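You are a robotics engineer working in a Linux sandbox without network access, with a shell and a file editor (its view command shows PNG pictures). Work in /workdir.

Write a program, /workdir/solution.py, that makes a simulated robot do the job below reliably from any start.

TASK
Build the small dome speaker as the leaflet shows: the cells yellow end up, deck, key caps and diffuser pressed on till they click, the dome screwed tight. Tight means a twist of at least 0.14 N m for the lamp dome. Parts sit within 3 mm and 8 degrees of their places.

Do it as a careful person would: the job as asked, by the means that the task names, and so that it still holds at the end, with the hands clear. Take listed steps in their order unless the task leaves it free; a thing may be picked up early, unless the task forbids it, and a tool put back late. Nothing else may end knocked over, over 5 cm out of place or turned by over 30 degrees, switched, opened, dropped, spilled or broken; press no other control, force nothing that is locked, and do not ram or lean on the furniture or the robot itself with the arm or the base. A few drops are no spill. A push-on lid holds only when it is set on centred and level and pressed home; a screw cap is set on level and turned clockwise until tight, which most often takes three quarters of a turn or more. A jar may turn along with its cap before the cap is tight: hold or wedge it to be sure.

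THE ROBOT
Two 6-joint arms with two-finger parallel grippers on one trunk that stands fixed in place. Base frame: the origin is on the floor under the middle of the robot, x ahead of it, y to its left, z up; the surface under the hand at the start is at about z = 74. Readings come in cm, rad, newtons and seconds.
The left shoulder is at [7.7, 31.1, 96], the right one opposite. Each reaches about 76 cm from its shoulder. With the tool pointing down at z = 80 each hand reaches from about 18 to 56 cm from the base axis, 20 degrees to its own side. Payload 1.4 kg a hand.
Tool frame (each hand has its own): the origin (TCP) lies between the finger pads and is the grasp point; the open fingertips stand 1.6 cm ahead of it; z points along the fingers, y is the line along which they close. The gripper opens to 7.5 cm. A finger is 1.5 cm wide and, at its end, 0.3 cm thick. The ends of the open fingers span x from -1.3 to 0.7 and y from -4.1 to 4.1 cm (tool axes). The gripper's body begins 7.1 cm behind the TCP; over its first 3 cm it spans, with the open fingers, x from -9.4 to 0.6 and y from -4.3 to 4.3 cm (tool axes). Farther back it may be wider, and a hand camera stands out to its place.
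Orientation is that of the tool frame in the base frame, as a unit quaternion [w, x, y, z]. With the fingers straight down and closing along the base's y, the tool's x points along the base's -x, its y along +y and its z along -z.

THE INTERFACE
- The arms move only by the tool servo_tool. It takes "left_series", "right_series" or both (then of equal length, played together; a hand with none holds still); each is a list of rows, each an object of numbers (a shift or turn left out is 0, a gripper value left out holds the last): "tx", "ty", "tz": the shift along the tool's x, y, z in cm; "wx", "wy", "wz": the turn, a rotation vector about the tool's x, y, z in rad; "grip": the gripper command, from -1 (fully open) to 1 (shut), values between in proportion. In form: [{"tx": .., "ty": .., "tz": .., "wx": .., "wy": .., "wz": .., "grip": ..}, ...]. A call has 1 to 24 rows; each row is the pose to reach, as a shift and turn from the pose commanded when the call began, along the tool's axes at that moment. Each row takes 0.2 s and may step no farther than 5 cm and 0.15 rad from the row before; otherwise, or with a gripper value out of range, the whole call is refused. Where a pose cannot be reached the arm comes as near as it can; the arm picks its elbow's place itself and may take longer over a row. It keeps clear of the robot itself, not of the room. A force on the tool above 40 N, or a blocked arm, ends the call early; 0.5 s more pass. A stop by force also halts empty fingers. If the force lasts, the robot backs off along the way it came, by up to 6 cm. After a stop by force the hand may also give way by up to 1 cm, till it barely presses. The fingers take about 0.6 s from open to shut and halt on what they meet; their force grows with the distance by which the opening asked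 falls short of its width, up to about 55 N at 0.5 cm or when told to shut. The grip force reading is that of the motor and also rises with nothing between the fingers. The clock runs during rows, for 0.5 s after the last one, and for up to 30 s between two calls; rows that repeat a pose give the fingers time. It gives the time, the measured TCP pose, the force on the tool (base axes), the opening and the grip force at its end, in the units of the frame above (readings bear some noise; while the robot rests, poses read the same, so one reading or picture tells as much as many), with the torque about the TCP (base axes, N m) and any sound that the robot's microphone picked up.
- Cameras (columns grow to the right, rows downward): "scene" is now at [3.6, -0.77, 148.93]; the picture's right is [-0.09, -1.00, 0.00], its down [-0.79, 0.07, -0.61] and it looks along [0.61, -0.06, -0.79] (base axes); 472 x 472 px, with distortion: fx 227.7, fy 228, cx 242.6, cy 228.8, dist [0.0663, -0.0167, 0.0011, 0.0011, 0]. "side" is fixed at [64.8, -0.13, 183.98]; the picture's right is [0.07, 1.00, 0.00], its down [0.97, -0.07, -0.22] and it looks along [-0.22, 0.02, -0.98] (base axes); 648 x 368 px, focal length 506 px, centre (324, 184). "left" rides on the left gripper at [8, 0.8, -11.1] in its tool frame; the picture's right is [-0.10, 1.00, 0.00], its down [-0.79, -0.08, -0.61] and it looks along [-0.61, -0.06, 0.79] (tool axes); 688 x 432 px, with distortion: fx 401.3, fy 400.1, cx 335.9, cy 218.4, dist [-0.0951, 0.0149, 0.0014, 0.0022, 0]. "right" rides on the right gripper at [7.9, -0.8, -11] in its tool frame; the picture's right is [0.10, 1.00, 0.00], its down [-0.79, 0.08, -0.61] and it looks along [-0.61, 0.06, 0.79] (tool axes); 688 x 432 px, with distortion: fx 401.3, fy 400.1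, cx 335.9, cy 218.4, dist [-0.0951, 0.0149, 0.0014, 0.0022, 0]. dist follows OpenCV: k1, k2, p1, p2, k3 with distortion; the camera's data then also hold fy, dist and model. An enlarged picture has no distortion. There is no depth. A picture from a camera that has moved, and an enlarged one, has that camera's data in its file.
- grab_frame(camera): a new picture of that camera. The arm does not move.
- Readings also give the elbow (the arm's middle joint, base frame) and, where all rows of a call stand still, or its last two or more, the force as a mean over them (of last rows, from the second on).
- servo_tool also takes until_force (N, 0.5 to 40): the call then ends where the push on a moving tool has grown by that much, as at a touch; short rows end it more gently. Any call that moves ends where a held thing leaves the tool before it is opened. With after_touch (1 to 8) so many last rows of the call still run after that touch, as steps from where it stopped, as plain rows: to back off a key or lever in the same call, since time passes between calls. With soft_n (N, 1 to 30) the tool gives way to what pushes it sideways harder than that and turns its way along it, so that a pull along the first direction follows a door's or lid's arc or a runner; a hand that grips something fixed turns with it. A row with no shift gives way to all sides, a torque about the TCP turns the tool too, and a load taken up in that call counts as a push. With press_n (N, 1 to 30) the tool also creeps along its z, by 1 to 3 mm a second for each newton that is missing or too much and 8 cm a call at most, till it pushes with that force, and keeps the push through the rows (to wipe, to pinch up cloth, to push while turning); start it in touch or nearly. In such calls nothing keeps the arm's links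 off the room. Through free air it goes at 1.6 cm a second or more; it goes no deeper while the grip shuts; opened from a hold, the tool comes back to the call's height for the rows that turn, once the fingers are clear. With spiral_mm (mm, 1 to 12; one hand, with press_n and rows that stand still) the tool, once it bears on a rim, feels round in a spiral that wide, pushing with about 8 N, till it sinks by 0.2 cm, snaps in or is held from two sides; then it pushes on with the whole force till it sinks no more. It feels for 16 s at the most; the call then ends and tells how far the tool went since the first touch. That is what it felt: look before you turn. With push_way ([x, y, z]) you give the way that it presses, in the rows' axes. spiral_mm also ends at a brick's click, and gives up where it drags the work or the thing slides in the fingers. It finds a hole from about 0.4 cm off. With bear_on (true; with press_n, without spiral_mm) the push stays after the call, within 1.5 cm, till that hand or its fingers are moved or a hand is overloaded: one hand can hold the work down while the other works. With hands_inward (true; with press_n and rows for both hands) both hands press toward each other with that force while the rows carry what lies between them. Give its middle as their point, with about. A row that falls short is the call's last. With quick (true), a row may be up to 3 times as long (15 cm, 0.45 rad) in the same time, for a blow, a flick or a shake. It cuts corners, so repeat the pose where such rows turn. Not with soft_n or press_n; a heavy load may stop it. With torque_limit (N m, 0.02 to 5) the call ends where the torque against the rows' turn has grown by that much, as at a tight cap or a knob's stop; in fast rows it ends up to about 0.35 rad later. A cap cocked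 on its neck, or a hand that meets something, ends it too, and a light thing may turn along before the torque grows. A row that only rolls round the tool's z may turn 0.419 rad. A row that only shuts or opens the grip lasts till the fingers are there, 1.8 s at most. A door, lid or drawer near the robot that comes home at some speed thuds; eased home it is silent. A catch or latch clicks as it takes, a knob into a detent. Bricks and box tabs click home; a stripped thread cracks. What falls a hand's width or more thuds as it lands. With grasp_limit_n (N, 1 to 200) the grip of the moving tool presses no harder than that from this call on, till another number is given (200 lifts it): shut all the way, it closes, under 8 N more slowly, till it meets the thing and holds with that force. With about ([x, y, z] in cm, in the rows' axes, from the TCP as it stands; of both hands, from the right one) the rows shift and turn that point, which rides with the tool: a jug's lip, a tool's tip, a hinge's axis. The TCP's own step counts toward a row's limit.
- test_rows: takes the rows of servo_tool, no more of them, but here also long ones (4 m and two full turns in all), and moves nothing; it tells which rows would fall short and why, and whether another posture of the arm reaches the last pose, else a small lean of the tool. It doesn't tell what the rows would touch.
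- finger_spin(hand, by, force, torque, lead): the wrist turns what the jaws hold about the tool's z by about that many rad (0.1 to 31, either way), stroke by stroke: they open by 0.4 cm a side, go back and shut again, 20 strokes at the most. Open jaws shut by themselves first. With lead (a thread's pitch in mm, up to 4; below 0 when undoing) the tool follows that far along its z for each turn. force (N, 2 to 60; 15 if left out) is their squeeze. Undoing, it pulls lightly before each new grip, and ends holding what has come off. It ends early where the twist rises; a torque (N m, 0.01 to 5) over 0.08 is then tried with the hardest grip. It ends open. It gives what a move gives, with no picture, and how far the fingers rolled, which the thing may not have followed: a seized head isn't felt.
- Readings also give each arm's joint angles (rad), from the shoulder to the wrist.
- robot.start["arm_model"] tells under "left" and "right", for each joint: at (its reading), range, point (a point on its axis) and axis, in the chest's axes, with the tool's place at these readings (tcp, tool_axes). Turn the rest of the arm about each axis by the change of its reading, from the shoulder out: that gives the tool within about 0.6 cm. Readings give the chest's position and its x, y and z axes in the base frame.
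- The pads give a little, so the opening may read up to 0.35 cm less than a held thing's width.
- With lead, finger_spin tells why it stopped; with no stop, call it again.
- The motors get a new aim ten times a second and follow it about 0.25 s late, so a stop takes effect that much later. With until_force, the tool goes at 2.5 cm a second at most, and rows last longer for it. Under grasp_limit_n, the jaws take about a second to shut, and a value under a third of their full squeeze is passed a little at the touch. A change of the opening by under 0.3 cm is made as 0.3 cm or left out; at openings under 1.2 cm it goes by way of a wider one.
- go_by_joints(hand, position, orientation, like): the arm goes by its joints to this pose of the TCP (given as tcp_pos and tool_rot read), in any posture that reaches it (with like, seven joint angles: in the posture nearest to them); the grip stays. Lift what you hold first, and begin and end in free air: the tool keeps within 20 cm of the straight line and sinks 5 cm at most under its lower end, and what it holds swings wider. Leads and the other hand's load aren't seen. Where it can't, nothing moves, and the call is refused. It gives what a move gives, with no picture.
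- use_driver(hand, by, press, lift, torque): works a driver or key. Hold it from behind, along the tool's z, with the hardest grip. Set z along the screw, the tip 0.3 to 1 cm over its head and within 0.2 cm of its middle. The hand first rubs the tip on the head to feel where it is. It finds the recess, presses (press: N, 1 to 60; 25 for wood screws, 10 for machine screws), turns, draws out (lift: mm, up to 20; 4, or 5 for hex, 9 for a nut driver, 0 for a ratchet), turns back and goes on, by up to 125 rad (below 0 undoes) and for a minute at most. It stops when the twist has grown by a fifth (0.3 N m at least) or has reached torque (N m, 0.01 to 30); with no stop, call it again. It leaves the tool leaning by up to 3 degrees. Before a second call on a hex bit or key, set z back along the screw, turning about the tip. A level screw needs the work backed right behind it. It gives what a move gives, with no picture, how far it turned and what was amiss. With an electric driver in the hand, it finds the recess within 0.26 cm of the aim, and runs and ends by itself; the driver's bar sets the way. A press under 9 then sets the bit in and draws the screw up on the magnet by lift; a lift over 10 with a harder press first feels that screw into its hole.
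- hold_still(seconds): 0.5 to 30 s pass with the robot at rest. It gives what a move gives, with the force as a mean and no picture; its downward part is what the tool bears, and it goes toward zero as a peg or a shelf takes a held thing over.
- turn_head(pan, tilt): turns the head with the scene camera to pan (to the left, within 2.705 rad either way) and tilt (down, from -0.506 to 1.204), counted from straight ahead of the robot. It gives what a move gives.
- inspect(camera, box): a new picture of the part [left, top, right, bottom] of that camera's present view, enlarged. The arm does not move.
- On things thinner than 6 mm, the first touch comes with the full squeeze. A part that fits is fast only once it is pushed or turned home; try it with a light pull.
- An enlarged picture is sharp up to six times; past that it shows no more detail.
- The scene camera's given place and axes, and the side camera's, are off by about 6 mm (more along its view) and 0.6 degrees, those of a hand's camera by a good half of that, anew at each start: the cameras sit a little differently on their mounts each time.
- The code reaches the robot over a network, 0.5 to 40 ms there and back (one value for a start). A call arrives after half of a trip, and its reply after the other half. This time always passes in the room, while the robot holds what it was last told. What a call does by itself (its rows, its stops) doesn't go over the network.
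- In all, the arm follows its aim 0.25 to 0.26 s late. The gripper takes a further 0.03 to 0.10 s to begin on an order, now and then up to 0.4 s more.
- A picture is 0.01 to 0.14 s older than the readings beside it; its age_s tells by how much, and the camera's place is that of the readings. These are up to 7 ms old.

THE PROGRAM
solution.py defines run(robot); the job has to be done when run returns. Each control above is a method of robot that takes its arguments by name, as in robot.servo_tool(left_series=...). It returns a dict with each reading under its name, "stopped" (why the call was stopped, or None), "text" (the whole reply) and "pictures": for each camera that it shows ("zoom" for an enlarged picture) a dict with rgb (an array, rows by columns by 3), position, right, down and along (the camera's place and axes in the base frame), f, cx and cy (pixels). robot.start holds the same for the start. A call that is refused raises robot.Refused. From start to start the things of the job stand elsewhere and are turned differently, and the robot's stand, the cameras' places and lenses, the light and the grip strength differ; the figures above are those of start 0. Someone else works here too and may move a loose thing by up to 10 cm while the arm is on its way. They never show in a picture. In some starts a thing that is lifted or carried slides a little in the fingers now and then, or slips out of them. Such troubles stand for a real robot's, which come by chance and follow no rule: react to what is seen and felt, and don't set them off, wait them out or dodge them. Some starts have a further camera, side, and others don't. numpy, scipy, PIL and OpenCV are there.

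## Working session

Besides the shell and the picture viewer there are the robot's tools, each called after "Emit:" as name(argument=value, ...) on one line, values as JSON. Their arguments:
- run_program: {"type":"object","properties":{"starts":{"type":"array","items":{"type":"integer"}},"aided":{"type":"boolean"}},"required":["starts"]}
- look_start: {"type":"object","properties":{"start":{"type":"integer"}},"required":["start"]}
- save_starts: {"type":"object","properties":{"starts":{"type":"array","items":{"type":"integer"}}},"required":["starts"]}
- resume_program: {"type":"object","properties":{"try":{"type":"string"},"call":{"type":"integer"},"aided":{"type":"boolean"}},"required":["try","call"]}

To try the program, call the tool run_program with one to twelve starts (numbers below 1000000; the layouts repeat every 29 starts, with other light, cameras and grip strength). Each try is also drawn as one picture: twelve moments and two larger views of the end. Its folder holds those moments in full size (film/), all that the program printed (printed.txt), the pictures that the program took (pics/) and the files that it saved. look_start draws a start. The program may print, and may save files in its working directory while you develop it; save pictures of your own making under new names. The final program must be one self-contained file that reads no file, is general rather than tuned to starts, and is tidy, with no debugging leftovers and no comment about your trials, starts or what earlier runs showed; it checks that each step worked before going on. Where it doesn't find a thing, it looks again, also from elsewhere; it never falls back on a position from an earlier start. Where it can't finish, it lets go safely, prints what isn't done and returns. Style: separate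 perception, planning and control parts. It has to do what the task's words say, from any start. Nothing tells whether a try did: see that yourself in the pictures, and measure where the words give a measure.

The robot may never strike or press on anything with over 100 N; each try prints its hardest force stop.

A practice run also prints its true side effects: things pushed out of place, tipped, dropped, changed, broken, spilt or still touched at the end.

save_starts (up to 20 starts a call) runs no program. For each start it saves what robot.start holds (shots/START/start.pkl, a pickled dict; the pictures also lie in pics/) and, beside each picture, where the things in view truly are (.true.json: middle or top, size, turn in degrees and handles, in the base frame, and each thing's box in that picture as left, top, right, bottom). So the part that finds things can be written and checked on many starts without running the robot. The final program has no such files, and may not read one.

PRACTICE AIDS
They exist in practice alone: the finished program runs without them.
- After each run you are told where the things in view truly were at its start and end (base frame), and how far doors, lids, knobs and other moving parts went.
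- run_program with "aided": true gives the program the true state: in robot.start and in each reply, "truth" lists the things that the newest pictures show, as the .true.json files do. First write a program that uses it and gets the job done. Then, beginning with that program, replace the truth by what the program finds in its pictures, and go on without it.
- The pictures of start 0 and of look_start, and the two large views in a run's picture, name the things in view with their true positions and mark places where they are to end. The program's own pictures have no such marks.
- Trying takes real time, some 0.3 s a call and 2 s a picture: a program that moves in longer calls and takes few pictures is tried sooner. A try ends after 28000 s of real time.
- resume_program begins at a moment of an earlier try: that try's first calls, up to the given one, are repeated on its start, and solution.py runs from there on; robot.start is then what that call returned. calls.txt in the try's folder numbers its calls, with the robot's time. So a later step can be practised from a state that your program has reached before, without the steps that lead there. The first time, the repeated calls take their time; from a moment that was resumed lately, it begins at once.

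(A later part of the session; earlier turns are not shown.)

```bash
cd /workdir; cat src/20_view* src/22_fit* 
```

```text
# ======================================================================
# Perception
# ======================================================================

OPPONENTS = np.array([[1 / 3, 1 / 3, 1 / 3], [1.3, -1.3, 0], [0.5, 0.5, -1]], np.float32)


def tone(rgb):
    """Log brightness and two colour contrasts, which shadows hardly change."""
    return np.log(np.asarray(rgb, np.float32) + 10) @ OPPONENTS.T


TONES = tone(list(COLOURS.values()))


class View:
    """One picture with its lens; frame is the camera's pose in the base frame as it is read."""

    def __init__(self, picture):
        self.rgb = picture["rgb"]
        self.height, self.width = self.rgb.shape[:2]
        self.focal = np.array([picture["f"], picture.get("fy", picture["f"])], float)
        self.centre = np.array([picture["cx"], picture["cy"]], float) - 0.5
        self.dist = np.array(picture.get("dist", np.zeros(5)), float)
        axes = np.c_[picture["right"], picture["down"], picture["along"]]
        self.frame = pose(picture["position"], rot(rotvec(axes)))
        self._blurred = {}

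    def project(self, points):
        """Pixels of points given in the camera's frame."""
        points = np.asarray(points, float)
        depth = np.maximum(points[..., 2], 0.1)
        x, y = np.clip(points[..., 0] / depth, -2, 2), np.clip(points[..., 1] / depth, -2, 2)
        k1, k2, p1, p2, k3 = self.dist
        r2 = np.minimum(x * x + y * y, 2.5)
        gain = 1 + r2 * (k1 + r2 * (k2 + r2 * k3))
        bent = np.stack([x * gain + 2 * p1 * x * y + p2 * (r2 + 2 * x * x),
                         y * gain + p1 * (r2 + 2 * y * y) + 2 * p2 * x * y], -1)
        return bent * self.focal + self.centre

    def rays(self, pixels):
        """Directions in the camera's frame, scaled to unit depth."""
        pixels = np.asarray(pixels, float)
        rays = np.ones(pixels.shape[:-1] + (3,))
        rays[..., :2] = (pixels - self.centre) / self.focal
        for _ in range(6 if self.dist.any() else 0):
            rays[..., :2] += (pixels - self.project(rays)) / self.focal
        return rays

    def contains(self, pixels, margin=3):
        return ((pixels >= margin) & (pixels <= np.array([self.width, self.height]) - 1 - margin)).all(-1)

    def blurred(self, blur):
        if blur not in self._blurred:
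            self._blurred[blur] = cv2.GaussianBlur(self.rgb.astype(np.float32), (0, 0), blur)
        return self._blurred[blur]

    def grain(self, blur):
        """The edge strength below which a peak may be mere noise."""
        if ("grain", blur) not in self._blurred:
            steps = np.linalg.norm(np.diff(tone(self.blurred(blur)[::4]), axis=1), axis=-1)
            self._blurred["grain", blur] = 0.03 + 3.5 * np.hypot(blur, 1.0) * float(np.median(steps))
        return self._blurred["grain", blur]

    def sample(self, pixels, blur):
        return self._read(self.blurred(blur), pixels)

    def tones(self, pixels, blur):
        if ("tones", blur) not in self._blurred:
            self._blurred["tones", blur] = tone(self.blurred(blur))
        return self._read(self._blurred["tones", blur], pixels)

    @staticmethod
    def _read(image, pixels):
        flat = pixels.reshape(len(pixels), -1, 2).astype(np.float32)
        values = cv2.remap(image, flat, None, cv2.INTER_LINEAR, borderMode=cv2.BORDER_REPLICATE)
        return values.reshape(pixels.shape[:-1] + (3,))


def cast_scene(bodies, rays):
    """First hits of camera rays among (shape, pose in the camera's frame) pairs."""
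    best, colour = np.full(len(rays), np.inf), np.full(len(rays), GROUND)
    for shape, frame in bodies:
        t, found = shape.cast(inverse(frame)[:3, 3], rays @ frame[:3, :3])
        colour = np.where(t < best, found, colour)
        best = np.minimum(t, best)
    return best, colour


class Outline:
    """The edges of a shape that a view should show, with the contrast expected across each."""

    def __init__(self, view, shape, frame, others=(), spacing=7.0):
        self.view = view
        pixel = max(frame[2, 3], 5.0) / view.focal[0]
        points, along, outward, weights, numbers = shape.edges(inverse(frame)[:3, 3], spacing * pixel)
        bodies = [(shape, frame), *others]
        placed = apply(frame, points)
        keep = (placed[:, 2] > 2) & view.contains(view.project(placed))
        keep[keep] = cast_scene(bodies, apply(frame, points + 0.012 * outward)[keep])[0] > 0.998
        self.points, self.along = points[keep], along[keep]
        self.weights, self.numbers = weights[keep], numbers[keep]
        self.count = len(self.points)
        if not self.count:
            return
        pixels, normals = self.place(frame)
        sides = [cast_scene(bodies, view.rays(pixels + s * 1.5 * normals)) for s in (-1, 1)]
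        (depth_a, colour_a), (depth_b, colour_b) = sides
        contrast = TONES[colour_b] - TONES[colour_a]
        size = np.linalg.norm(contrast, axis=1)
        known = (colour_a != UNKNOWN) & (colour_b != UNKNOWN) & (size > 0.4)
        self.contrast = unit(contrast) * known[:, None]
        step = np.abs(np.minimum(depth_a, 1e3) - np.minimum(depth_b, 1e3)) > 0.25 + 6 * pixel
        self.weights = self.weights * np.where(known, 1.0, np.where(step | (colour_a != colour_b), 0.6, 0.3))

    def place(self, frame):
        """Pixels of the samples and the edge normals there."""
        pixels = self.view.project(apply(frame, self.points))
        tangents = unit(self.view.project(apply(frame, self.points + 0.01 * self.along)) - pixels)
        return pixels, np.c_[tangents[:, 1], -tangents[:, 0]]

    def response(self, gradients):
        """How well tone gradients (samples x ... x 3) match the expected contrasts."""
        contrast = self.contrast.reshape((self.count,) + (1,) * (gradients.ndim - 2) + (3,))
        size = np.linalg.norm(gradients, axis=-1)
        signed = np.maximum((gradients * contrast).sum(-1), 0.25 * size)
        return np.where(contrast.any(-1), signed, size)

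    def profiles(self, frame, reach, blur):
        """Edge strength along each normal, averaged over a short stretch of the edge."""
        pixels, normals = self.place(frame)
        stride = max(1.0, 0.7 * blur)
        count = int(np.ceil(reach / stride)) + 2
        offsets = np.arange(-count, count + 1) * stride
        tangents = np.c_[-normals[:, 1], normals[:, 0]]
        grid = (pixels[:, None, None] + offsets[None, :, None, None] * normals[:, None, None]
                + np.array([-2.0, 0.0, 2.0])[None, None, :, None] * tangents[:, None, None])
        values = self.view.sample(grid, blur).mean(2)
        # The logarithm draws an edge toward its dark side, so the finest search does without it.
        values = tone(values) if reach > 6 else values / (values.mean(1, keepdims=True) + 10) @ OPPONENTS.T
        gradients = (values[:, 2:] - values[:, :-2]) * np.hypot(blur, 1.0) / stride
        return offsets[1:-1], self.response(gradients) * self.view.contains(grid[:, 1:-1, 1], 1)

    def peaks(self, frame, reach, blur, keep):
        """For each sample the offsets of the strongest edges along its normal and a trust in each."""
        offsets, strength = self.profiles(frame, reach, blur)
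        left, middle, right = strength[:, :-2], strength[:, 1:-1], strength[:, 2:]
        heights = middle * ((middle >= left) & (middle > right))
        best = np.argsort(-heights, 1)[:, :keep]
        a, b, c, height = (np.take_along_axis(x, best, 1) for x in (left, middle, right, heights))
        fraction = np.clip(0.5 * (a - c) / np.minimum(a - 2 * b + c, -1e-6), -0.5, 0.5)
        floor = self.view.grain(blur)
        trust = height ** 2 / (height ** 2 + floor ** 2) * (0.5 + 0.5 * height / (height + 0.2))
        return offsets[1:-1][best] + fraction * (offsets[1] - offsets[0]), trust

    def slopes(self, frame):
        """Motion of each sample along its normal per step of the shape along its own axes."""
        pixels, normals = self.place(frame)
        moved = [self.view.project(apply(nudged(frame, 1e-4 * step), self.points)) for step in np.eye(6)]
        return np.stack([((m - pixels) * normals).sum(1) for m in moved], 1) / 1e-4


def descend(outline, frame, prior, reach, blur, steps, widths):
    """Pulls each trial step onto the nearby edges; returns the best step, its score and its information.

    prior is (step to the expected pose, information about it), both along the shape's axes.
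    """
    offsets, trust = outline.peaks(frame, reach, blur, 5 if reach > 6 else 2)
    slopes, (expected, certainty) = outline.slopes(frame), prior
    for width in widths:
        miss = offsets[None] - (steps @ slopes.T)[..., None]
        merit = trust[None] * np.exp(-0.5 * (miss / width) ** 2)
        best = merit.argmax(2)[..., None]
        weights = np.take_along_axis(merit, best, 2)[..., 0] * outline.weights
        miss = np.take_along_axis(miss, best, 2)[..., 0]
        information = (slopes.T[None] * weights[:, None]) @ slopes / max(width, 1.0) ** 2
        pull = (weights * miss) @ slopes / max(width, 1.0) ** 2 + (expected - steps) @ certainty
        steps = steps + np.linalg.solve(information + certainty, pull[..., None])[..., 0]
    stray = steps - expected
    scores = weights.sum(1) - 0.5 * ((stray @ certainty) * stray).sum(1)
    winner = scores.argmax()
    return steps[winner], scores[winner], information[winner]


class Match:
    """A shape laid onto a picture: its pose in the camera's frame and how well it agrees."""

    def __init__(self, view, shape, frame, spread, others=()):
        """Looks for the shape near frame; spread is the covariance of that guess along its own axes."""
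        self.view, self.shape, self.others = view, shape, others
        self.frame, self.score, self.samples, self.information = frame, 0.0, 0.0, np.zeros((6, 6))
        certainty, random = np.linalg.inv(spread), np.random.default_rng(0)
        outline = Outline(view, shape, frame, others)
        if outline.count < 12:
            return
        slopes = outline.slopes(frame)
        doubt = 3 * np.sqrt(np.percentile(((slopes @ spread) * slopes).sum(1), 90))
        if doubt > 24:
            self._slide(spread)
        for reach, blur, trials, widths in ((24, 1.5, 150, (5, 4, 3, 3, 2, 2, 1.5, 1.5)),
                                            (10, 1.2, 60, (3, 2, 2, 1.5, 1.2, 1.2)), (4, 1.0, 1, (1.5, 1, 1, 1))):
            if reach > max(10, 2.4 * doubt):
                continue
            if self.frame is not frame:
                outline = Outline(view, shape, self.frame, others)
            if outline.count < 12:
                return
            slopes = outline.slopes(self.frame)
            scatter = np.linalg.inv(slopes.T @ slopes * 6 / (outline.count * (0.45 * reach) ** 2) + certainty)
            steps = random.normal(size=(trials, 6)) @ np.linalg.cholesky(scatter).T
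            steps[0] = 0
            prior = difference(self.frame, frame), certainty
            step, score, self.information = descend(outline, self.frame, prior, reach, blur, steps, widths)
            self.frame = nudged(self.frame, step)
        self.samples = outline.weights.sum()
        self.score = score / self.samples

    def _slide(self, spread):
        """Moves the shape across the picture to where its edges and colours agree best."""
        middle = np.array([0, 0, self.shape.height / 2])
        here = self.view.project(apply(self.frame, middle))
        slopes = np.array([self.view.project(apply(nudged(self.frame, 1e-4 * step), middle)) - here
                           for step in np.eye(6)]).T / 1e-4
        scatter = slopes @ spread @ slopes.T + 9 * np.eye(2)
        shifts, scores = slide_scores(self.view, self.shape, self.frame, self.others,
                                      min(3.5 * np.sqrt(np.diag(scatter).max()), 260))
        scores -= 0.005 * ((shifts @ np.linalg.inv(scatter)) * shifts).sum(1)
        self.frame = nudged(self.frame, spread @ slopes.T @ np.linalg.solve(scatter, shifts[scores.argmax()]))

    def merit(self):
        return self.score * min(1.0, 0.1 + 1.2 * self.colour_score())

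    def colour_score(self):
        pixels, colours = surface_samples(self.view, self.shape, self.frame, self.others)
        return float(colour_agreement(self.view.tones(pixels, 1.0), colours).mean()) if len(pixels) else 0.5


def surface_samples(view, shape, frame, others, count=40):
    """Pixels that should show the shape, with the colour of each."""
    corners = view.project(apply(frame, shape.corners()))
    grid = np.meshgrid(*np.linspace(corners.min(0), corners.max(0), 18).T)
    pixels = np.stack(grid, -1).reshape(-1, 2)
    pixels = pixels[view.contains(pixels)]
    rays = view.rays(pixels)
    depth, colours = cast_scene([(shape, frame)], rays)
    keep = np.flatnonzero((depth < cast_scene(others, rays)[0]) & (colours != UNKNOWN))
    keep = np.random.default_rng(0).permutation(keep)[:count]
    return pixels[keep], colours[keep]


def colour_agreement(tones, colours):
    """From 0 to 1, for tones (samples x ... x 3) against one colour for each sample."""
    expected = TONES[colours].reshape((len(colours),) + (1,) * (tones.ndim - 2) + (3,))
    vivid = np.linalg.norm(expected[..., 1:], axis=-1)
    hue = expected[..., 1:] / (vivid[..., None] + 1e-6)
    miss = tones - expected
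    fading = (miss[..., 1:] * hue).sum(-1)
    turning = miss[..., 1] * hue[..., 1] - miss[..., 2] * hue[..., 0]
    return np.exp(-0.5 * ((miss[..., 0] / 0.8) ** 2 + (fading / (0.18 + 0.32 * vivid)) ** 2
                          + (turning / (0.17 + 0.08 * vivid)) ** 2))


def slide_scores(view, shape, frame, others, reach):
    """Shifts of the shape's image by up to reach pixels, and how well the picture agrees with each."""
    size = view.focal[0] * shape.radius / max(frame[2, 3], 5.0)
    blur = float(np.clip(np.round(size / 16), 2, 4))
    line = np.arange(-np.ceil(reach / blur), np.ceil(reach / blur) + 1) * blur
    shifts = np.stack(np.meshgrid(line, line), -1).reshape(-1, 2).astype(np.float32)
    scores = np.zeros(len(shifts))
    outline = Outline(view, shape, frame, others, spacing=float(np.clip(size / 4, 4, 24)))
    if outline.count:
        pixels, normals = outline.place(frame)
        across, along = (view.tones((pixels + blur * way)[:, None] + shifts, blur)
                         - view.tones((pixels - blur * way)[:, None] + shifts, blur)
                         for way in (normals, normals[:, ::-1] * (1, -1)))
        strength = np.maximum(outline.response(across) - np.linalg.norm(along, axis=-1), 0)
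        half = np.where(outline.contrast.any(1), 0.2, 0.06)[:, None]
        scores += outline.weights @ (strength / (strength + half)) / outline.weights.sum()
    pixels, colours = surface_samples(view, shape, frame, others)
    if len(pixels):
        scores += 0.5 * colour_agreement(view.tones(pixels[:, None] + shifts, blur), colours).mean(0)
    return shifts, scores


def search_table(views, shape, rests, others):
    """Matches of a shape anywhere on the table, the best first, each with its pose in the base frame.

    views are (view, camera pose) pairs, rests the poses in which the shape may rest on the origin of
    the table top, and others the (shape, pose) pairs of the things that are known to be there.
    """
    seeds = [seed for x in np.arange(24, 72, 9.0) for y in np.arange(-66, 56, 9.0)
             for seed in _seeds(views, shape.core(), rests, np.array([x, y, TABLE]))]
    taken = [(apply(place, (0, 0, other.height / 2))[:2], other.radius) for other, place in others]
    matches = []
    for _, place, view, camera in sorted(seeds, key=lambda seed: -seed[0]):
        middle = apply(place, (0, 0, shape.height / 2))[:2]
        if len(matches) == 7 or any(np.hypot(*(middle - at)) < 0.7 * (radius + shape.radius) for at, radius in taken):
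            continue
        if all(np.linalg.norm((place - other)[:3, 3]) > 0.7 or place[:3, 2] @ other[:3, 2] < 0.95
               for _, other in matches):
            hiding = [(other, inverse(camera) @ other_place) for other, other_place in others]
            spread = variances(0.3, 0.3, 0.3, 0.03, 0.03, 0.1)
            match = match_any_heading(view, shape, inverse(camera) @ place, spread, hiding)
            match.score *= min(1.0, match.samples / (1 + 0.7 * Outline(view, shape, match.frame).weights.sum()))
            matches.append((match, camera @ match.frame))
    return sorted(matches, key=lambda entry: -entry[0].merit())


def offside(view, camera, point):
    """How far from the middle of a picture a point shows; 1 at its border."""
    return np.abs(2 * view.project(apply(inverse(camera), point)) / (view.width, view.height) - 1).max()


def most_central(views, point):
    return min(views, key=lambda entry: offside(*entry[:2], point))


def _seeds(views, shape, rests, spot):
    """The likeliest places of a round shape within a few cm of a spot on the table."""
    view, camera = most_central(views, spot + (0, 0, shape.height / 2))
    square = np.stack(np.meshgrid(*[np.linspace(-5.5, 5.5, 28)] * 2, [rests[0][2, 3] + min(shape.height, 2) / 2]), -1)
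    pixels = view.project(apply(inverse(camera), spot + square.reshape(1, -1, 3)))
    agreement = colour_agreement(view.tones(pixels, 1.0), np.array([shape.main_colour()]))
    if offside(view, camera, spot) > 1.1 or agreement.max() < 0.6:
        return
    for rest in rests:
        place = shifted(rest, spot)
        frame, middle = inverse(camera) @ place, apply(place, (0, 0, shape.height / 2))
        scale = view.focal[0] / frame[2, 3]
        shifts, scores = slide_scores(view, shape, frame, (), 5.2 * scale)
        for _ in range(2):
            best = shifts[scores.argmax()]
            ray = camera[:3, :3] @ view.rays(view.project(apply(inverse(camera), middle)) + best)
            found = camera[:3, 3] + ray * (middle[2] - camera[2, 3]) / ray[2]
            yield scores.max(), shifted(place, found - middle), view, camera
            scores = scores * (np.linalg.norm(shifts - best, axis=1) > 1.5 * shape.radius * scale)


def match_any_heading(view, shape, frame, spread, others):
    """Matches a shape whose turn about its own axis may be far from that of frame."""
    plain, details = Match(view, shape, frame, spread, others), shape.details()
    if not details.rings:
        return plain
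    core = Match(view, shape.core(), frame, spread, others)
    if core.score < 0.25:
        return plain

    def support(outline, trial):
        if not outline.count:
            return 0.0
        return outline.peaks(trial, 1, 1.2, 1)[1][:, 0] @ outline.weights / (outline.weights.sum() + 10)

    trials = []
    for sector in range(0, 360, 24):
        outline = Outline(view, details, core.frame @ upright(0, 0, 0, sector * DEG), others, spacing=5.0)
        trials += [(support(outline, core.frame @ upright(0, 0, 0, yaw)), yaw)
                   for yaw in (sector + np.arange(-12, 12, 3)) * DEG]
    yaws = []
    for _, yaw in sorted(trials, reverse=True):
        if len(yaws) < 3 and all(abs(wrap(yaw - other)) > 15 * DEG for other in yaws):
            yaws.append(yaw)
    near = variances(0.15, 0.15, 0.15, 0.02, 0.02, 0.04)
    matches = [Match(view, shape, core.frame @ upright(0, 0, 0, yaw), near, others) for yaw in yaws] + [plain]
    return max(matches, key=lambda match: support(Outline(view, details, match.frame, others, 5.0), match.frame))
```

```bash
cd /workdir; cat src/25_world* 
```

```text
class Belief:
    """A Kalman filter over named groups of small errors."""

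    def __init__(self):
        self.mean, self.covariance, self.slots = np.zeros(0), np.zeros((0, 0)), {}

    def __getitem__(self, key):
        return self.mean[self.slots[key]]

    def renew(self, key, covariance, kept=0.0):
        """Keeps a share of what is known of a group of errors and draws the rest anew."""
        if key not in self.slots:
            self.slots[key] = slice(len(self.mean), len(self.mean) + len(covariance))
            self.mean, self.covariance = (np.pad(a, (0, len(covariance))) for a in (self.mean, self.covariance))
        slot = self.slots[key]
        self.mean[slot] *= kept
        self.covariance[slot] *= kept
        self.covariance[:, slot] *= kept
        self.loosen(key, (1 - kept ** 2) * covariance)

    def loosen(self, key, covariance):
        self.covariance[self.slots[key], self.slots[key]] += covariance

    def predict(self, camera, node):
        """The pose of a node in a camera's frame, and its covariance."""
        frame, slopes = self._linearised(camera, node)
        return frame, slopes @ self.covariance @ slopes.T

    def surprise(self, camera, node, seen, information):
        """The squared miss of a pose that was seen, in standard deviations."""
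        frame, spread = self.predict(camera, node)
        miss = difference(frame, seen)
        return miss @ np.linalg.solve(np.eye(6) + information @ spread, information) @ miss

    def update(self, camera, node, seen, information):
        before = self.mean.copy()
        for _ in range(3):
            frame, slopes = self._linearised(camera, node)
            miss = difference(frame, seen) + slopes @ (self.mean - before)
            cross = self.covariance @ slopes.T
            gain = cross @ np.linalg.solve(np.eye(6) + information @ slopes @ cross, information)
            self.mean = before + gain @ miss
            if np.abs(miss).max() < 0.02:
                break
        self.covariance -= gain @ cross.T
        self.covariance = (self.covariance + self.covariance.T) / 2

    def _linearised(self, camera, node):
        frame, slopes = inverse(camera.pose()) @ node.pose(), np.zeros((6, len(self.mean)))
        for key in set(camera.keys() + node.keys()):
            for i in range(self.slots[key].start, self.slots[key].stop):
                self.mean[i] += 1e-5
                slopes[:, i] = difference(frame, inverse(camera.pose()) @ node.pose()) / 1e-5
                self.mean[i] -= 1e-5
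        return frame, slopes


class Node:
    """Something whose pose hangs on that of a parent (None for the base), with an uncertain error."""

    def __init__(self, belief, parent=None, frame=np.eye(4), spread=np.zeros((6, 6))):
        self.belief = belief
        self.attach(parent, frame, spread)

    def attach(self, parent, frame, spread):
        self.parent, self.frame = parent, frame
        self.belief.renew(self, spread)

    def local(self):
        return nudged(self.frame, self.belief[self])

    def pose(self):
        return self.parent.pose() @ self.local() if self.parent else self.local()

    def keys(self):
        return [self] + (self.parent.keys() if self.parent else [])


class Hand(Node):
    """What is known of one arm: its readings, and how far its tool truly lies from them."""

    WOBBLE = variances(0.035, 0.035, 0.035, 0.0012, 0.0012, 0.0012)   # what joint offsets don't explain
    PLAY = 0.0021                                                     # of the first joint, either way

    def __init__(self, belief, start, side):
        super().__init__(belief, spread=self.WOBBLE)
        self.side, self.kinematics, self.slack = side, Kinematics(start, side), 0.0
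        belief.renew((self, "joints"), variances(0.02, 0.02, 0.02, 0.06, 0.06, 0.06, 0.001))
        self.joints = np.array(start[side + "_joint angles"], float)[Kinematics.JOINTS]
        self.reading = self._tool_reading(start)
        self.take(start)
        self.lens = View(start["pictures"][side])
        self.camera = Node(belief, self, inverse(self.reading) @ self.lens.frame,
                           variances(0.3, 0.3, 0.5, 0.006, 0.006, 0.006))
        self.fingers, self.has_seen_fingers = Node(belief, self), False

    def _tool_reading(self, reply):
        w, x, y, z = reply[self.side + "_tool_rot"]
        return pose(reply[self.side + "_tcp_pos"], Rotation.from_quat([x, y, z, w]).as_matrix())

    def take(self, reply):
        self.gap, self.gripping = reply[self.side + "_finger_gap"], reply[self.side + "_gripper_force"] > 5
        self.force, self.torque = np.array(reply[self.side + "_ft_force"]), np.array(reply[self.side + "_torque"])
        self.move_to(self._tool_reading(reply), np.array(reply[self.side + "_joint angles"])[Kinematics.JOINTS])

    def move_to(self, reading, guess):
        joints = self.kinematics.solve(reading, guess)
        joints = guess if joints is None else joints
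        step = difference(self.reading, reading)
        travel = max(np.linalg.norm(step[:3]) + 15 * np.linalg.norm(step[3:]) - 0.05, 0.0)
        self.belief.renew(self, self.WOBBLE, np.exp(-travel / 12))
        self.slack = float(np.clip(self.slack + (joints[0] - self.joints[0]) / self.PLAY, -1, 1))
        self.reading, self.joints = reading, joints

    def unsettle(self):
        """Allows for the joints' offsets having been misjudged."""
        self.belief.loosen((self, "joints"), variances(0.002, 0.002, 0.002, 0.004, 0.004, 0.004, 0))

    def offsets(self):
        """True joint angles less those that are read."""
        errors = self.belief[self, "joints"]
        return errors[:6] - np.eye(6)[0] * self.slack * (self.PLAY + errors[6])

    def pose(self):
        return nudged(self.kinematics.forward(self.joints + self.offsets())[0], self.belief[self])

    def keys(self):
        return [self, (self, "joints")]

    def joints_for(self, tool, guess=None):
        """The joint readings at which the tool truly has this pose, or None."""
        joints = self.kinematics.solve(nudged(tool, -self.belief[self]), guess)
        return None if joints is None else joints - self.offsets()


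class Part(Node):
    """One part. Its parent is the table, a hand or the foot; without one it has not been found."""

    def __init__(self, belief, design):
        super().__init__(belief)
        self.design, self.name, self.shape = design, design.name, design.shape
        self.done = False
        self.false_leads = []       # places where it was taken to be and was not
        self.beyond = []            # the hands that have failed to reach it

    def whole(self):
        """What moves when the part is pushed: the part itself, or the foot once it has been fitted."""
        return self.parent if self.done and isinstance(self.parent, Part) else self

    def is_known(self):
        return self.parent is not None and (not isinstance(self.parent, Part) or self.parent.is_known())

    def lose(self):
        self.whole().parent = None

    def middle(self):
        return apply(self.pose(), (0, 0, self.shape.height / 2))

    def is_seated(self, proud=0.0):
        """Whether the part is in its place on the foot, or at most proud over it."""
        miss = self.local()[:3, 3] - self.design.seat
        return (isinstance(self.parent, Part) and np.hypot(*miss[:2]) < 0.25 and -0.35 < miss[2] < proud + 0.25
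                and lean_of(self.local()) < 5 * DEG)

    def doubt(self, *sigmas):
        """Allows for the part having shifted along, and turned about, its parent's axes."""
        pivot = np.array([0, 0, 1.0]) if isinstance(self.parent, Hand) else self.local()[:3, 3]
        self.belief.loosen(self, spread_about(self.local(), pivot, sigmas))

    def unsettle(self):
        """Allows for the part having slid in the fingers, on the table or off its seat."""
        if isinstance(self.parent, Hand):
            self.doubt(0.4, 0.05, 0.4, 0.05, 0.15, 0.05)
        elif isinstance(self.whole().parent, Part):
            self.doubt(0.3, 0.3, 0.8, 0.1, 0.1, 0.1)
        else:
            self.whole().doubt(0.8, 0.8, 0.1, 0, 0, 0.15)


class World:
    """The parts and hands as the cameras have seen them."""

    def __init__(self, robot):
        self.robot, self.belief = robot, Belief()
        self.table = Node(self.belief, None, upright(0, 0, TABLE), variances(0, 0, 0.3, 0, 0, 0))
        self.hands = {side: Hand(self.belief, robot.start, side) for side in ("left", "right")}
        self.parts = [Part(self.belief, design) for design in designs()]
        self.foot = self.parts[0]
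        self.head, self.head_lens = None, None

    def take(self, reply):
        for hand in self.hands.values():
            hand.take(reply)

    def known(self, but=()):
        return [part for part in self.parts if part.is_known() and part not in but]

    def held_by(self, hand):
        return next((part for part in self.parts if part.parent is hand), None)

    def seat(self, part):
        return self.foot.pose() @ pose(part.design.seat)

    def rest(self, part, frame, shift, turn):
        """Takes a part to lie loose at this pose, give or take a shift (cm) and a turn about the vertical."""
        if part.whole() is not part:
            part, frame = self.foot, frame @ inverse(part.local())
        local = inverse(self.table.pose()) @ frame
        part.attach(self.table, local, spread_about(local, local[:3, 3], (shift, shift, 0.15, 0.004, 0.004, turn)))

    def hold(self, part, hand, grip):
        """Takes a part to be clamped by a hand, whose jaws have centred it."""
        local = inverse(hand.pose()) @ part.pose()
        local[1, 3] -= apply(local, apply(grip, (0, 0, 1)))[1]
        part.attach(hand, local, spread_about(local, np.array([0, 0, 1.0]), (0.08, 0.03, 0.08, 0.02, 0.03, 0.03)))

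    def settle(self, part, place):
        """Takes a part to have been let go on its seat."""
        local = upright(*part.design.seat, yaw_of(inverse(self.foot.pose()) @ place))
        part.attach(self.foot, local, variances(0.05, 0.05, 0.3, 0.015, 0.015, 0.02))
        self.foot.doubt(0.1, 0.1, 0, 0, 0, 0.02)

    # ---- searching the table

    def head_views(self):
        """Enlarged pictures of the head camera that cover the table, each with the camera."""
        if self.head is None:
            self.robot.turn_head(pan=-0.1, tilt=1.0)
            self.head_lens = View(self.robot.grab_frame(camera="scene")["pictures"]["scene"])
            self.head = Node(self.belief, None, self.head_lens.frame, variances(0.6, 0.6, 1.0, 0.01, 0.01, 0.01))
        views = []
        for x, y in ((48, 36), (48, 9), (48, -18), (48, -46), (28, 24), (28, -4), (28, -32)):
            spot = apply(inverse(self.head_lens.frame), (x, y, TABLE + 2))
            pixel, half = self.head_lens.project(spot), self.head_lens.focal[0] * 20 / spot[2]
            views.append((self._enlarged("scene", pixel - half, pixel + half), self.head))
        return views

    def is_still_there(self, part, views):
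        view, camera = most_central([(view, camera.pose(), camera) for view, camera in views], part.middle())[::2]
        return self.sight(camera, view, part) > 0

    def find(self, part, views, least_promise=0.22):
        """Searches the table for a lost part in some (view, camera) pairs; tells whether it was found."""
        others = [(other.shape, other.pose()) for other in self.known()]
        rest = upright(0, 0, TRAY_FLOOR / 2 + part.done * part.design.seat[2], yaw_of(part.pose()))
        matches = search_table([(view, camera.pose()) for view, camera in views], part.shape, [rest], others)

        def promise(entry):
            refuted = sum(np.hypot(*(entry[1][:2, 3] - lead[:2])) < 2.5 for lead in part.false_leads)
            return entry[0].merit() * 0.7 ** refuted * (entry[1][0, 3] < 69)

        best = max(matches, key=promise, default=None)
        if best is None or promise(best) < least_promise:
            return False
        match, place = best
        self.rest(part, upright(*place[:2, 3], TABLE + rest[2, 3], yaw_of(place)), 2.0, 0.2)
        self._accept(dict(views)[match.view], part, match)
        return True

    # ---- looking at what is known

    def _enlarged(self, camera, low, high):
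        box = [round(float(value), 1) for value in (*low, *high)]
        return View(self.robot.inspect(camera=camera, box=box)["pictures"]["zoom"])

    def picture(self, hand, points, margin):
        """A picture of a hand's camera, enlarged to hold these points with a margin (cm) around them."""
        seen = apply(inverse(hand.camera.pose()), points)
        pixels, scale = hand.lens.project(seen), hand.lens.focal[0] / max(np.median(seen[:, 2]), 8)
        size = np.array([hand.lens.width, hand.lens.height], float)
        low, high = np.clip(pixels.min(0) - margin * scale, 0, size), np.clip(pixels.max(0) + margin * scale, 0, size)
        half = size / 2 * min(1.0, max(((high - low) / size).max(), scale / 70, 1 / 6))
        middle = np.clip((low + high) / 2, half, size - half)
        view = self._enlarged(hand.side, middle - half, middle + half)
        hand.move_to(view.frame @ inverse(hand.camera.frame), hand.joints)
        return view

    def overview(self, hand):
        return self._enlarged(hand.side, (0, 0), (hand.lens.width, hand.lens.height)), hand.camera

    def picture_of(self, hand, parts):
        doubt = max(np.trace(self.belief.predict(hand.camera, part)[1][:3, :3]) for part in parts) ** 0.5
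        points = np.concatenate([apply(part.pose(), part.shape.corners()) for part in parts])
        return self.picture(hand, points, 0.6 + 2 * doubt)

    def sight(self, camera, view, part, matcher=Match, wide=True):
        """Looks for a part where a picture should show it, then around there, and learns from it.

        Returns how much of it should show, as a number below zero if it is not there.
        """
        scenery, whole, showing = self._scenery(camera, part), part.whole(), 0.0
        trusted = self.belief.mean.copy(), self.belief.covariance.copy(), whole.frame
        for least_score, least_merit, least_samples in ((0.3, 0.18, 10), (0.4, 0.28, 25))[:1 + wide]:
            frame, spread = self.belief.predict(camera, part)
            leeway = 2 * spread + variances(0.08, 0.08, 0.08, 0.012, 0.012, 0.02)
            match = matcher(view, part.shape, frame, leeway, scenery)
            if match.samples < least_samples:
                break
            showing = showing or match.samples
            if match.score > least_score and match.merit() > least_merit:
                if whole.parent is self.table:
                    self._follow(part, camera.pose() @ match.frame, np.sqrt(np.trace(spread[:3, :3])))
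                if self._accept(camera, part, match):
                    return showing
                if camera.parent:
                    camera.parent.unsettle()
            part.unsettle()
        self.belief.mean, self.belief.covariance, whole.frame = trusted
        return -showing

    def _follow(self, part, seen, doubt):
        """Takes a loose part to have been moved if it shows far from where it was."""
        was = part.pose()
        turn = yaw_of(seen @ inverse(was))
        if np.hypot(*(seen - was)[:2, 3]) > max(1.5, 1.7 * doubt) or abs(turn) > 0.15:
            self.rest(part, pose((*seen[:2, 3], was[2, 3]), rot((0, 0, turn)) @ was[:3, :3]), 2.0, 0.2)

    def look(self, hand, part, matcher=Match):
        return self.sight(hand.camera, self.picture_of(hand, [part]), part, matcher) > 0

    def look_at_fingers(self, hand):
        """Learns where the camera sits on the hand."""
        tips = [(x, y * (hand.gap / 2 + 1), z) for z, x, _, _ in FINGER[:2] for y in (-1, 1)]
        view = self.picture(hand, apply(hand.pose(), tips), 1.5)
        frame, spread = self.belief.predict(hand.camera, hand.fingers)
        shape = fingers_shape(hand.gap)
        matches = [Match(view, shape, shifted(frame, (0, 0, depth)), spread) for depth in np.linspace(-1.5, 1.5, 7)]
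        best = max(matches, key=lambda match: match.score)
        best = Match(view, shape, best.frame, spread / 4)
        hand.has_seen_fingers = best.score > 0.5 and self._accept(hand.camera, hand.fingers, best)

    def sight_fingers(self, camera, view, hand):
        frame, spread = self.belief.predict(camera, hand.fingers)
        others = [(part.shape, inverse(camera.pose()) @ part.pose()) for part in self.known()
                  if np.linalg.norm(part.middle() - hand.pose()[:3, 3]) < 14]
        match = Match(view, fingers_shape(hand.gap), frame, 2 * spread + variances(*[0.03] * 3, *[0.002] * 3), others)
        return match.score > 0.3 and self._accept(camera, hand.fingers, match)

    def _scenery(self, camera, part):
        """What else may show in a picture of a part, in the camera's frame."""
        back, here = inverse(camera.pose()), part.middle()
        bodies = [(fingers_shape(hand.gap), back @ hand.pose()) for hand in self.hands.values()
                  if np.linalg.norm(hand.pose()[:3, 3] - here) < 16 or hand is camera.parent]
        return bodies + [(other.shape, back @ other.pose()) for other in self.known(but=[part])
                         if np.linalg.norm(other.middle() - here) < 9 + other.shape.radius + part.shape.radius]

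    def _accept(self, camera, node, match):
        """Learns from a match, unless it goes against what is known."""
        ray, size = inverse(match.frame)[:3, 3], match.shape.radius
        noise = variances(0.012, 0.012, 0.012, *[0.002 + 0.012 / size] * 3)
        noise[:3, :3] += np.outer(ray, ray) * (0.002 + 0.008 / size) ** 2
        information = 0.3 * match.information
        information = np.linalg.solve(np.eye(6) + information @ noise, information)
        if self.belief.surprise(camera, node, match.frame, information) > 35:
            return False
        self.belief.update(camera, node, match.frame, information)
        return True
```

```bash
cd /workdir; cat src/30_plan* src/40_control* 
```

```text
# ======================================================================
# Planning
# ======================================================================

@lru_cache(maxsize=64)
def hand_balls(gap):
    """The gripper, its wrist and its camera as balls (x, y, z, radius) in the tool's frame."""
    balls = []
    for z in (1.55, 1.2, 0.8, 0.3, -0.3, -1.1, -1.9, -2.7, -3.5, -4.3, -5.0, -6.0, -6.9):
        front, inner, outer = (np.interp(-z, -FINGER[:, 0], FINGER[:, i]) for i in (1, 2, 3))
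        for x in np.linspace(front, FINGER_BACK, 2 + int((FINGER_BACK - front) / 0.5)):
            balls += [(x, side * (gap / 2 + y), z, 0.0) for side in (-1, 1)
                      for y in np.linspace(max(inner, 0), outer, 2 + int((outer - inner) / 1.2))]
    balls += [(x, y, -8.4, 1.6) for x in np.linspace(-8.4, -0.4, 6) for y in np.linspace(-3.6, 3.6, 6)]
    balls += [(-4.4, 0, z, 4.2) for z in (-12, -16, -20, -24)]
    balls += [(8.6, y, -12.2, 3.0) for y in (-0.8, 0.8)] + [(3.5, 0, -13, 2.0)]
    return np.array(balls)


def part_balls(part):
    """Points on the rims of a part, in its own frame."""
    balls = []
    for x, y, _, radius, bottom, top in part.design.solids:
        angles = np.linspace(0, 2 * np.pi, 6 + int(6 * radius), endpoint=False)
        for z in np.linspace(bottom, top, 2 + int((top - bottom) / 2)):
            balls += [(x + radius * np.cos(a), y + radius * np.sin(a), z, 0.0) for a in angles]
    return np.array(balls)


def moved_balls(frame, balls):
    return np.c_[apply(frame, balls[:, :3]), balls[:, 3]]


class Room:
    """The free space around one hand."""

    def __init__(self, world, hand, without=None):
        self.parts = [(part.pose(), inverse(part.pose()), np.array(part.design.solids, float).T)
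                      for part in world.known(but=[without]) if part.parent is not hand]
        self.table = world.table.pose()[2, 3]
        other, = (each for each in world.hands.values() if each is not hand)
        elbow, wrist = other.kinematics.forward(other.joints)[2][2:4]
        gripper = hand_balls(other.gap)
        gripper = np.r_[gripper[gripper[:, 3] > 0], gripper[gripper[:, 3] == 0][::12] + (0, 0, 0, 0.7)]
        self.other_arm = np.r_[moved_balls(other.pose(), gripper), np.c_[np.linspace(elbow, wrist, 7), np.full(7, 5.0)]]

    def clearance(self, balls, floor):
        """How far some balls keep from everything, a plane at floor over the table included."""
        points, radii = balls[:, :3], balls[:, 3]
        least = (points[:, 2] - 1.3 * radii).min() - self.table - floor
        low, high = points.min(0) - 9, points.max(0) + 9
        for place, back, (x, y, inner, outer, bottom, top) in self.parts:
            if (place[:2, 3] > low[:2]).all() and (place[:2, 3] < high[:2]).all():
                local = apply(back, points)
                ring = np.hypot(local[:, :1] - x, local[:, 1:2] - y)
                side = np.maximum(np.where(inner > 0, inner - ring, -np.inf), ring - outer)
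                over = np.maximum(bottom - local[:, 2:], local[:, 2:] - top)
                distance = np.hypot(np.maximum(side, 0), np.maximum(over, 0)) + np.minimum(np.maximum(side, over), 0)
                least = min(least, (distance.min(1) - radii).min())
        coarse = np.r_[balls[radii > 0], balls[::10]]
        apart = cdist(coarse[:, :3], self.other_arm[:, :3]) - coarse[:, 3:] - self.other_arm[:, 3]
        return min(least, apart.min() - 2.0, FAR_EDGE - (points[:, 0] + radii).max())


FAR_EDGE = 73.0     # the hands stay short of the leaflet and of what stands behind the trays


def is_folded(hand, tool):
    """Whether the hand's camera would come close to its own shoulder."""
    return np.hypot(*(apply(tool, (8.6, 0, -12.2))[:2] - hand.kinematics.base)) < 10.0


def strain(hand, tool):
    """A cost for the arm's posture at a pose of its tool; infinite where it cannot get there."""
    joints = hand.joints_for(tool)
    if joints is None:
        return np.inf
    spare = np.minimum(joints - hand.kinematics.limits[:, 0], hand.kinematics.limits[:, 1] - joints)
    spare[2] -= 0.25
    if spare.min() < 0.04 or is_folded(hand, tool):
        return np.inf
    return float((np.maximum(0, 1 - spare / 0.4) ** 2).sum() * 2 + 0.12 * joints[5] ** 2 + (joints[4] - np.pi / 2) ** 2)


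def grip_pose(design, heading, tilt, side):
    """The tool's pose in a part's frame when it holds the part."""
    rotation = hand_rotation(heading, tilt)
    spot = {"foot": (side * POST_X, 0, 0), "grille": 4.55 * side * rotation[:, 1]}.get(design.name, (0, 0, 0))
    pad = np.array([0.5 * np.sin(tilt) - 0.1, 0, FINGER_TIP])
    height = design.grip_height + max((FINGER_BACK - pad[0]) * np.sin(tilt), 0)
    return pose(np.array(spot) + (0, 0, height) - rotation @ pad, rotation)


TAKE_SPARE, LEAVE_SPARE = 0.6, 0.35     # between each open jaw and the part


def opening(design, spare):
    return float(np.clip(design.width + 2 * spare, 1.4, FULL_GAP))


@dataclass
class Transfer:
    """How a part gets to a goal: the tool's pose on the part, and the part's pose in the end."""

    grip: np.ndarray
    goal: np.ndarray


def plan_transfer(world, hand, part, goals):
    """The best way for a hand to take a part and set it at one of some (pose, cost) goals, or None."""
    design, start = part.design, part.pose()
    ends = {"take": (Room(world, hand), TAKE_SPARE, part.shape.height - design.grip_height + 2.8),
            "leave": (Room(world, hand, without=part), LEAVE_SPARE, design.headroom() + 3.5)}
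    known = {}

    def cost_at(end, tool):
        key = end, (tool.round(2) + 0.0).tobytes()
        if key not in known:
            room, spare, lift = ends[end]
            known[key] = strain(hand, tool)
            if np.isfinite(known[key]):
                clearance = room.clearance(moved_balls(tool, hand_balls(opening(design, spare))), 0.0)
                known[key] += 4 * max(0.0, 1 - clearance / 0.6) ** 2 if clearance > 0.1 else np.inf
            if np.isfinite(known[key]):
                known[key] += 0.3 * strain(hand, shifted(tool, (0, 0, lift)))
        return known[key]

    takes = []
    for side in (-1, 1) if design.name in ("foot", "grille") else (1,):
        for heading in np.arange(0, 360, 90 if design.name == "board" else 10) * DEG:
            for tilt in np.arange(0, 45, 4) * DEG:
                grip = grip_pose(design, heading, tilt, side)
                takes.append((cost_at("take", start @ grip) + 6 * (tilt - 0.07) ** 2, grip))
    best, least = None, np.inf
    for take_cost, grip in sorted(takes, key=lambda take: take[0])[:60]:
        for goal, goal_cost in goals:
            if take_cost + goal_cost < least:
                cost = take_cost + goal_cost + cost_at("leave", goal @ grip)
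                if cost < least:
                    best, least = Transfer(grip, goal), cost
    return best


def has_room(world, part, place, margin):
    return all(np.hypot(*(other.middle() - place[:3, 3])[:2]) > other.shape.radius + part.shape.radius + margin
               for other in world.known(but=[part]))


def sites(world):
    """Goals for the foot, where both hands reach it well and its cups face the robot."""
    places = [(world.table.pose() @ upright(x, y, 0), np.hypot(x - 32, y)) for x in (32, 29) for y in (0, -4, 4, -8, 8)]
    free = [(place, cost) for place, cost in places if has_room(world, world.foot, place, 4)]
    place, _ = min(free or places, key=lambda entry: entry[1])
    return [(place @ upright(0, 0, 0, (turn - 80) * DEG), (turn / 40) ** 2) for turn in range(-170, 181, 10)]


def seats(world, part):
    """Goals for a part on the speaker."""
    turns = (0,) if part.design.keyed else range(0, 360, 10)
    return [(world.seat(part) @ upright(0, 0, 0, turn * DEG), 0.0) for turn in turns]


def free_spots(world, hand, part):
    """Goals on the bare table between the robot and the trays, where a part has room."""
    side = np.sign(hand.kinematics.base[1])
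    places = [world.table.pose() @ upright(x, side * y, 0) for x in (29, 26) for y in (20, 26, 14, 32)]
    places = [place for place in places if has_room(world, part, place, 4)][:3]
    return [(place @ upright(0, 0, 0, turn * DEG), rank) for rank, place in enumerate(places)
            for turn in range(0, 360, 30)]


def plan_spot(world, hand, part):
    """Where a hand can set down the part that it holds, or None."""
    room, balls = Room(world, hand), hand_balls(opening(part.design, LEAVE_SPARE))
    grip = inverse(part.local())
    for place, _ in sorted(free_spots(world, hand, part), key=lambda goal: goal[1] + strain(hand, goal[0] @ grip)):
        if room.clearance(moved_balls(place @ grip, balls), 0.0) > 0.1:
            return place
    return None


def plan_stroke(world, hand, part):
    """The upright grip from which a hand can turn a part farthest clockwise, and that angle."""
    room, balls, step = Room(world, hand, without=part), hand_balls(opening(part.design, TAKE_SPARE)), 5 * DEG
    best, free = (None, 0.0), 0
    for heading in np.arange(-2 * np.pi, 2 * np.pi, step):
        grip = grip_pose(part.design, heading, 0.0, 1)
        tool = part.pose() @ grip
        is_free = strain(hand, tool) < 1.2 and room.clearance(moved_balls(tool, balls), 0.0) > 0.3
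        free = free + 1 if is_free else 0
        if (free - 1) * step > best[1]:
            best = grip, (free - 1) * step
    return best


def view_pose(point, rotation, distance, angle=22 * DEG):
    """A pose of the tool from which its camera sees a point clear of the fingers."""
    return pose(point - rotation @ (8 - distance * np.sin(angle), 0, distance * np.cos(angle) - 11), rotation)


def plan_view(world, hand, point, distance, turn, tilt):
    """A free pose from which a hand's camera sees a point, or None.

    The hand is tilted by about tilt, and turned by about turn from the way that its arm points.
    """
    room, balls, heading = Room(world, hand), hand_balls(FULL_GAP), hand.kinematics.bearing(point) + turn
    options = [(abs(swing) / 20 + abs(lean) / 10 + back / 4, swing, lean, back) for swing in range(-120, 121, 20)
               for lean in (-20, -10, 0, 10, 20, 30) for back in (0, 3, 6, 10)]
    for _, swing, lean, back in sorted(options):
        tool = view_pose(point, hand_rotation(heading + swing * DEG, tilt + lean * DEG), distance + back)
        if strain(hand, tool) < 4 and room.clearance(moved_balls(tool, balls), TRAY_RIM) > 2:
            return tool
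    return None


def interpolate(hand, start, goal, stride):
    """Tool poses and joint readings on an arc about the arm's base; None if out of reach."""
    first, last = hand.joints_for(start), hand.joints_for(goal)
    if first is None or last is None:
        return None
    length = max(np.linalg.norm((goal - start)[:3, 3]), 32 * np.linalg.norm(difference(start, goal)[3:]),
                 28 * np.abs(last - first).max())
    path, base, limits = [], hand.kinematics.base, hand.kinematics.limits
    ends = np.array([(np.hypot(*(end[:2, 3] - base)), hand.kinematics.bearing(end[:3, 3]), end[2, 3])
                     for end in (start, goal)])
    for share in np.linspace(0, 1, 2 + int(length / stride))[1:]:
        blend = first + share * (last - first) + hand.offsets()
        radius, bearing, z = ends[0] + share * (ends[1] - ends[0])
        tool = pose((base[0] + radius * np.cos(bearing), base[1] + radius * np.sin(bearing), z),
                    hand.kinematics.forward(blend)[0][:3, :3])
        joints = hand.joints_for(tool, blend)
        if joints is None or (joints < limits[:, 0]).any() or (joints > limits[:, 1]).any():
            return None
        path.append((tool, joints))
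    return path


def plan_route(world, hand, goal, gap):
    """The lowest free way for a hand and its load: up, across and down. Returns its corners, or None."""
    start, room = hand.pose(), Room(world, hand)
    balls = np.concatenate([hand_balls(hand.gap), hand_balls(gap)[::3]]
                           + [moved_balls(part.local(), part_balls(part)) for part in world.parts if part.parent is hand])

    def clearance(tool):
        return room.clearance(moved_balls(tool, balls), TRAY_RIM - 0.5)

    def is_free(first, last, margin):
        path = interpolate(hand, first, last, 1.2)
        return path is not None and all(clearance(tool) >= margin for tool, _ in path[::2] + path[1::2])

    def corners_over(end):
        margin, inward = min(1.0, clearance(end) - 0.2), np.r_[unit(hand.kinematics.base - end[:2, 3]), 0]
        for height in (0, 1.5, 3, 5, 7.5, 10, 13, 17):
            for pull in (0, 3, 6):
                corner = shifted(end, pull * inward + (0, 0, height))
                if np.isfinite(strain(hand, corner)) or not height + pull:
                    if clearance(corner) >= 1.0 and is_free(end, corner, margin):
                        yield height + pull, corner
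                    break

    pairs = [(a + b, up, down) for (a, up), (b, down) in product(corners_over(start), corners_over(goal))]
    for _, up, down in sorted(pairs, key=lambda pair: pair[0]):
        if is_free(up, down, 1.0):
            return [up, down, goal]
    return None


# ======================================================================
# Control
# ======================================================================

class Trouble(Exception):
    """A step has not worked."""


class Arm:
    """Moves one soft arm. The poses given to it are true poses of its tool."""

    ROW = ("tx", "ty", "tz", "wx", "wy", "wz")
    STIFFNESS = 100.0 * np.array([70, 70, 66, 12, 10, 10])      # N cm for a rad of each joint
    FRICTION_LAG = 0.35                                         # how far the tool trails its command

    def __init__(self, world, side):
        self.world, self.hand = world, world.hands[side]
        self.command = self.hand.reading
        self.heard = ""

    def play(self, commands, grip=None, **options):
        """Runs through some commanded poses; tells whether the arm went to the end."""
        poses, last = [], self.command
        for command in commands:
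            step = difference(last, command)
            count = 1 + int(max(np.linalg.norm(step[:3]) / 4.5, np.linalg.norm(step[3:]) / 0.12))
            poses += [nudged(last, step * (i + 1) / count) for i in range(count)]
            last = command
        for first in range(0, len(poses), 16):
            batch = poses[first:first + 16]
            rows = [dict(zip(self.ROW, difference(self.command, each).tolist())) for each in batch]
            if grip is not None:
                rows = [row | {"grip": grip} for row in rows]
            try:
                reply = self.world.robot.servo_tool(**{self.hand.side + "_series": rows}, **options)
            except self.world.robot.Refused as refusal:
                raise Trouble(f"a move was refused: {refusal}") from refusal
            self.world.take(reply)
            self.heard += reply["text"]
            cut_short = reply["stopped"] or "out of reach" in reply["text"]
            self.command = self.hand.reading if cut_short else batch[-1]
            if cut_short:
                return False
        return True

    # ---- the gripper

    def set_gap(self, gap):
        self.play([self.command], grip=float(np.clip(1 - 2 * gap / FULL_GAP, -1, 1)))

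    def clamp(self, force):
        self.play([self.command], grip=1.0, grasp_limit_n=force)

    # ---- free motion

    def travel(self, goal, gap=None):
        """Goes to a pose around whatever is in the way, and sets the jaws to a gap."""
        corners = plan_route(self.world, self.hand, goal, gap or self.hand.gap)
        if corners is None:
            raise Trouble(f"the {self.hand.side} hand has no free way")
        start = self.hand.pose()
        for corner, stride in zip(corners, (2.0, 3.0, 1.5)):
            if np.abs(corner - start).max() > 1e-6:
                path = interpolate(self.hand, start, corner, stride)
                commands = [self.hand.kinematics.forward(joints)[0] for _, joints in path]
                if not self.play(commands):
                    raise Trouble(f"the {self.hand.side} hand was stopped on its way")
                self.command = nudged(self.command, 0.4 * difference(self.command, self.hand.reading))
            if gap and abs(gap - self.hand.gap) > 0.25:
                self.set_gap(gap)
            start = corner
        self.come_to_rest()

    def come_to_rest(self):
        """Waits till the arm stands still, since a picture is a little older than its readings."""
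        for _ in range(4):
            before = self.hand.joints
            self.play([self.command])
            if np.abs(self.hand.joints - before).max() < 0.003:
                break

    def move_toward(self, tool, rows=1):
        """Moves the command by as much as the tool lies from a pose."""
        joints = self.hand.joints_for(tool, self.hand.joints)
        if joints is None:
            raise Trouble(f"the {self.hand.side} hand cannot reach")
        self._move_command(self.hand.kinematics.forward(joints)[0], rows)

    def _move_command(self, wanted, rows):
        reading = self.hand.reading
        goal = pose(self.command[:3, 3] + (wanted - reading)[:3, 3],
                    wanted[:3, :3] @ reading[:3, :3].T @ self.command[:3, :3])
        step = difference(self.command, goal)
        if not self.play([nudged(self.command, step * (i + 1) / rows) for i in range(rows)]):
            raise Trouble(f"the {self.hand.side} hand was stopped")

    def rise(self, height):
        """Goes straight up, slowly."""
        self.move_toward(shifted(self.hand.pose(), (0, 0, height + 2 * self.FRICTION_LAG)), 2 + int(height / 0.8))

    # ---- motion close to things

    def steer(self, goal, point):
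        """Brings a point of the tool right over where it lies at the goal, without going down."""
        for _ in range(5):
            miss = apply(goal, point) - apply(self.hand.pose(), point)
            if np.hypot(*miss[:2]) < 0.15 and np.linalg.norm(difference(self.hand.pose(), goal)[3:]) < 1.5 * DEG:
                break
            self.move_toward(shifted(goal, (0, 0, -miss[2])), 1 + int(np.hypot(*miss[:2])))

    def lower(self, goal, point, height, step=0.25, gain=0.6):
        """Steers a point of the tool down to a height over where it lies at the goal.

        Ends early where something holds the tool up. Returns the height that is left over the goal.
        """
        lost, allowance = 0.0, 0.7 + 2 * self.FRICTION_LAG
        while True:
            now = self.hand.pose()
            spot = apply(now, point)
            miss = apply(goal, point) - spot
            left = -miss[2] - height
            if left < 0.06 or lost > allowance and (self.hand.reading - self.command)[2, 3] > 0.8:
                return -miss[2]
            drop = float(np.clip(left, 0.12, max(step, 0.4 * left) if lost < 0.3 else step))
            turn = rot(gain * rotvec(goal[:3, :3] @ now[:3, :3].T))
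            self.move_toward(pose(spot + (*gain * miss[:2], -drop), turn @ now[:3, :3]) @ pose(-point),
                             1 + int(drop / 0.5))
            sunk = spot[2] - apply(self.hand.pose(), point)[2]
            lost = max(0.0, lost + drop - sunk)
            if sunk > 0.6 * drop and allowance > 0.7:
                lost, allowance = 0.0, 0.7

    def _bearing(self, joints, point, force):
        """The command that makes a point of the tool push straight down while the joints stay as they are."""
        tool, jacobian, _ = self.hand.kinematics.forward(joints + self.hand.offsets())
        push = np.array([0, 0, -force])
        yielding = jacobian.T @ np.r_[push, np.cross(tool[:3, :3] @ point, push)] / self.STIFFNESS
        return self.hand.kinematics.forward(joints + yielding)[0]

    def ease(self):
        """Takes the push off whatever the tool bears on."""
        sunk = self.hand.reading[2, 3] - self.command[2, 3]
        self.play([nudged(self.command, share * difference(self.command, self.hand.reading))
                   for share in np.linspace(0, 1, 2 + int(max(sunk, 0) / 1.5))[1:]])

    def press(self, point, forces, done):
        """Pushes a point of the tool straight down with growing force till done() says so."""
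        joints, trim = self.hand.joints, inverse(self.hand.reading) @ self.command
        for force in forces:
            if done():
                break
            step = difference(self.command, self._bearing(joints, point, force) @ trim)
            if not self.play([nudged(self.command, share * step) for share in (0.5, 1, 1)]):
                break
        self.ease()
        return done()

    def twist(self, axis, sweep, push, torque):
        """Turns the tool clockwise about the vertical through a point, pushing down, till it meets a torque.

        Returns the torque that it met at the end.
        """
        tool = self.hand.pose()
        point = apply(inverse(tool), axis)

        def go_through(*angles):
            joints = [self.hand.joints_for(turned_about(tool, axis, -each), self.hand.joints) for each in angles]
            return all(each is not None for each in joints) and self.play([self._bearing(each, point, push)
                                                                           for each in joints])

        angle, felt, moving = 0.0, [0.0] * 3, go_through(0, 0, 0)
        while moving and angle < sweep and np.mean(felt) < torque:
            step = min(float(np.clip(0.7 * (torque - felt[-1]), 0.03, 0.2)), 0.03 + angle, 0.01 + sweep - angle)
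            moving = go_through(angle + step / 2, angle + step)
            angle, felt = angle + step, felt[1:] + [self.hand.torque[2]]
        self.ease()
        return float(np.mean(felt))
```

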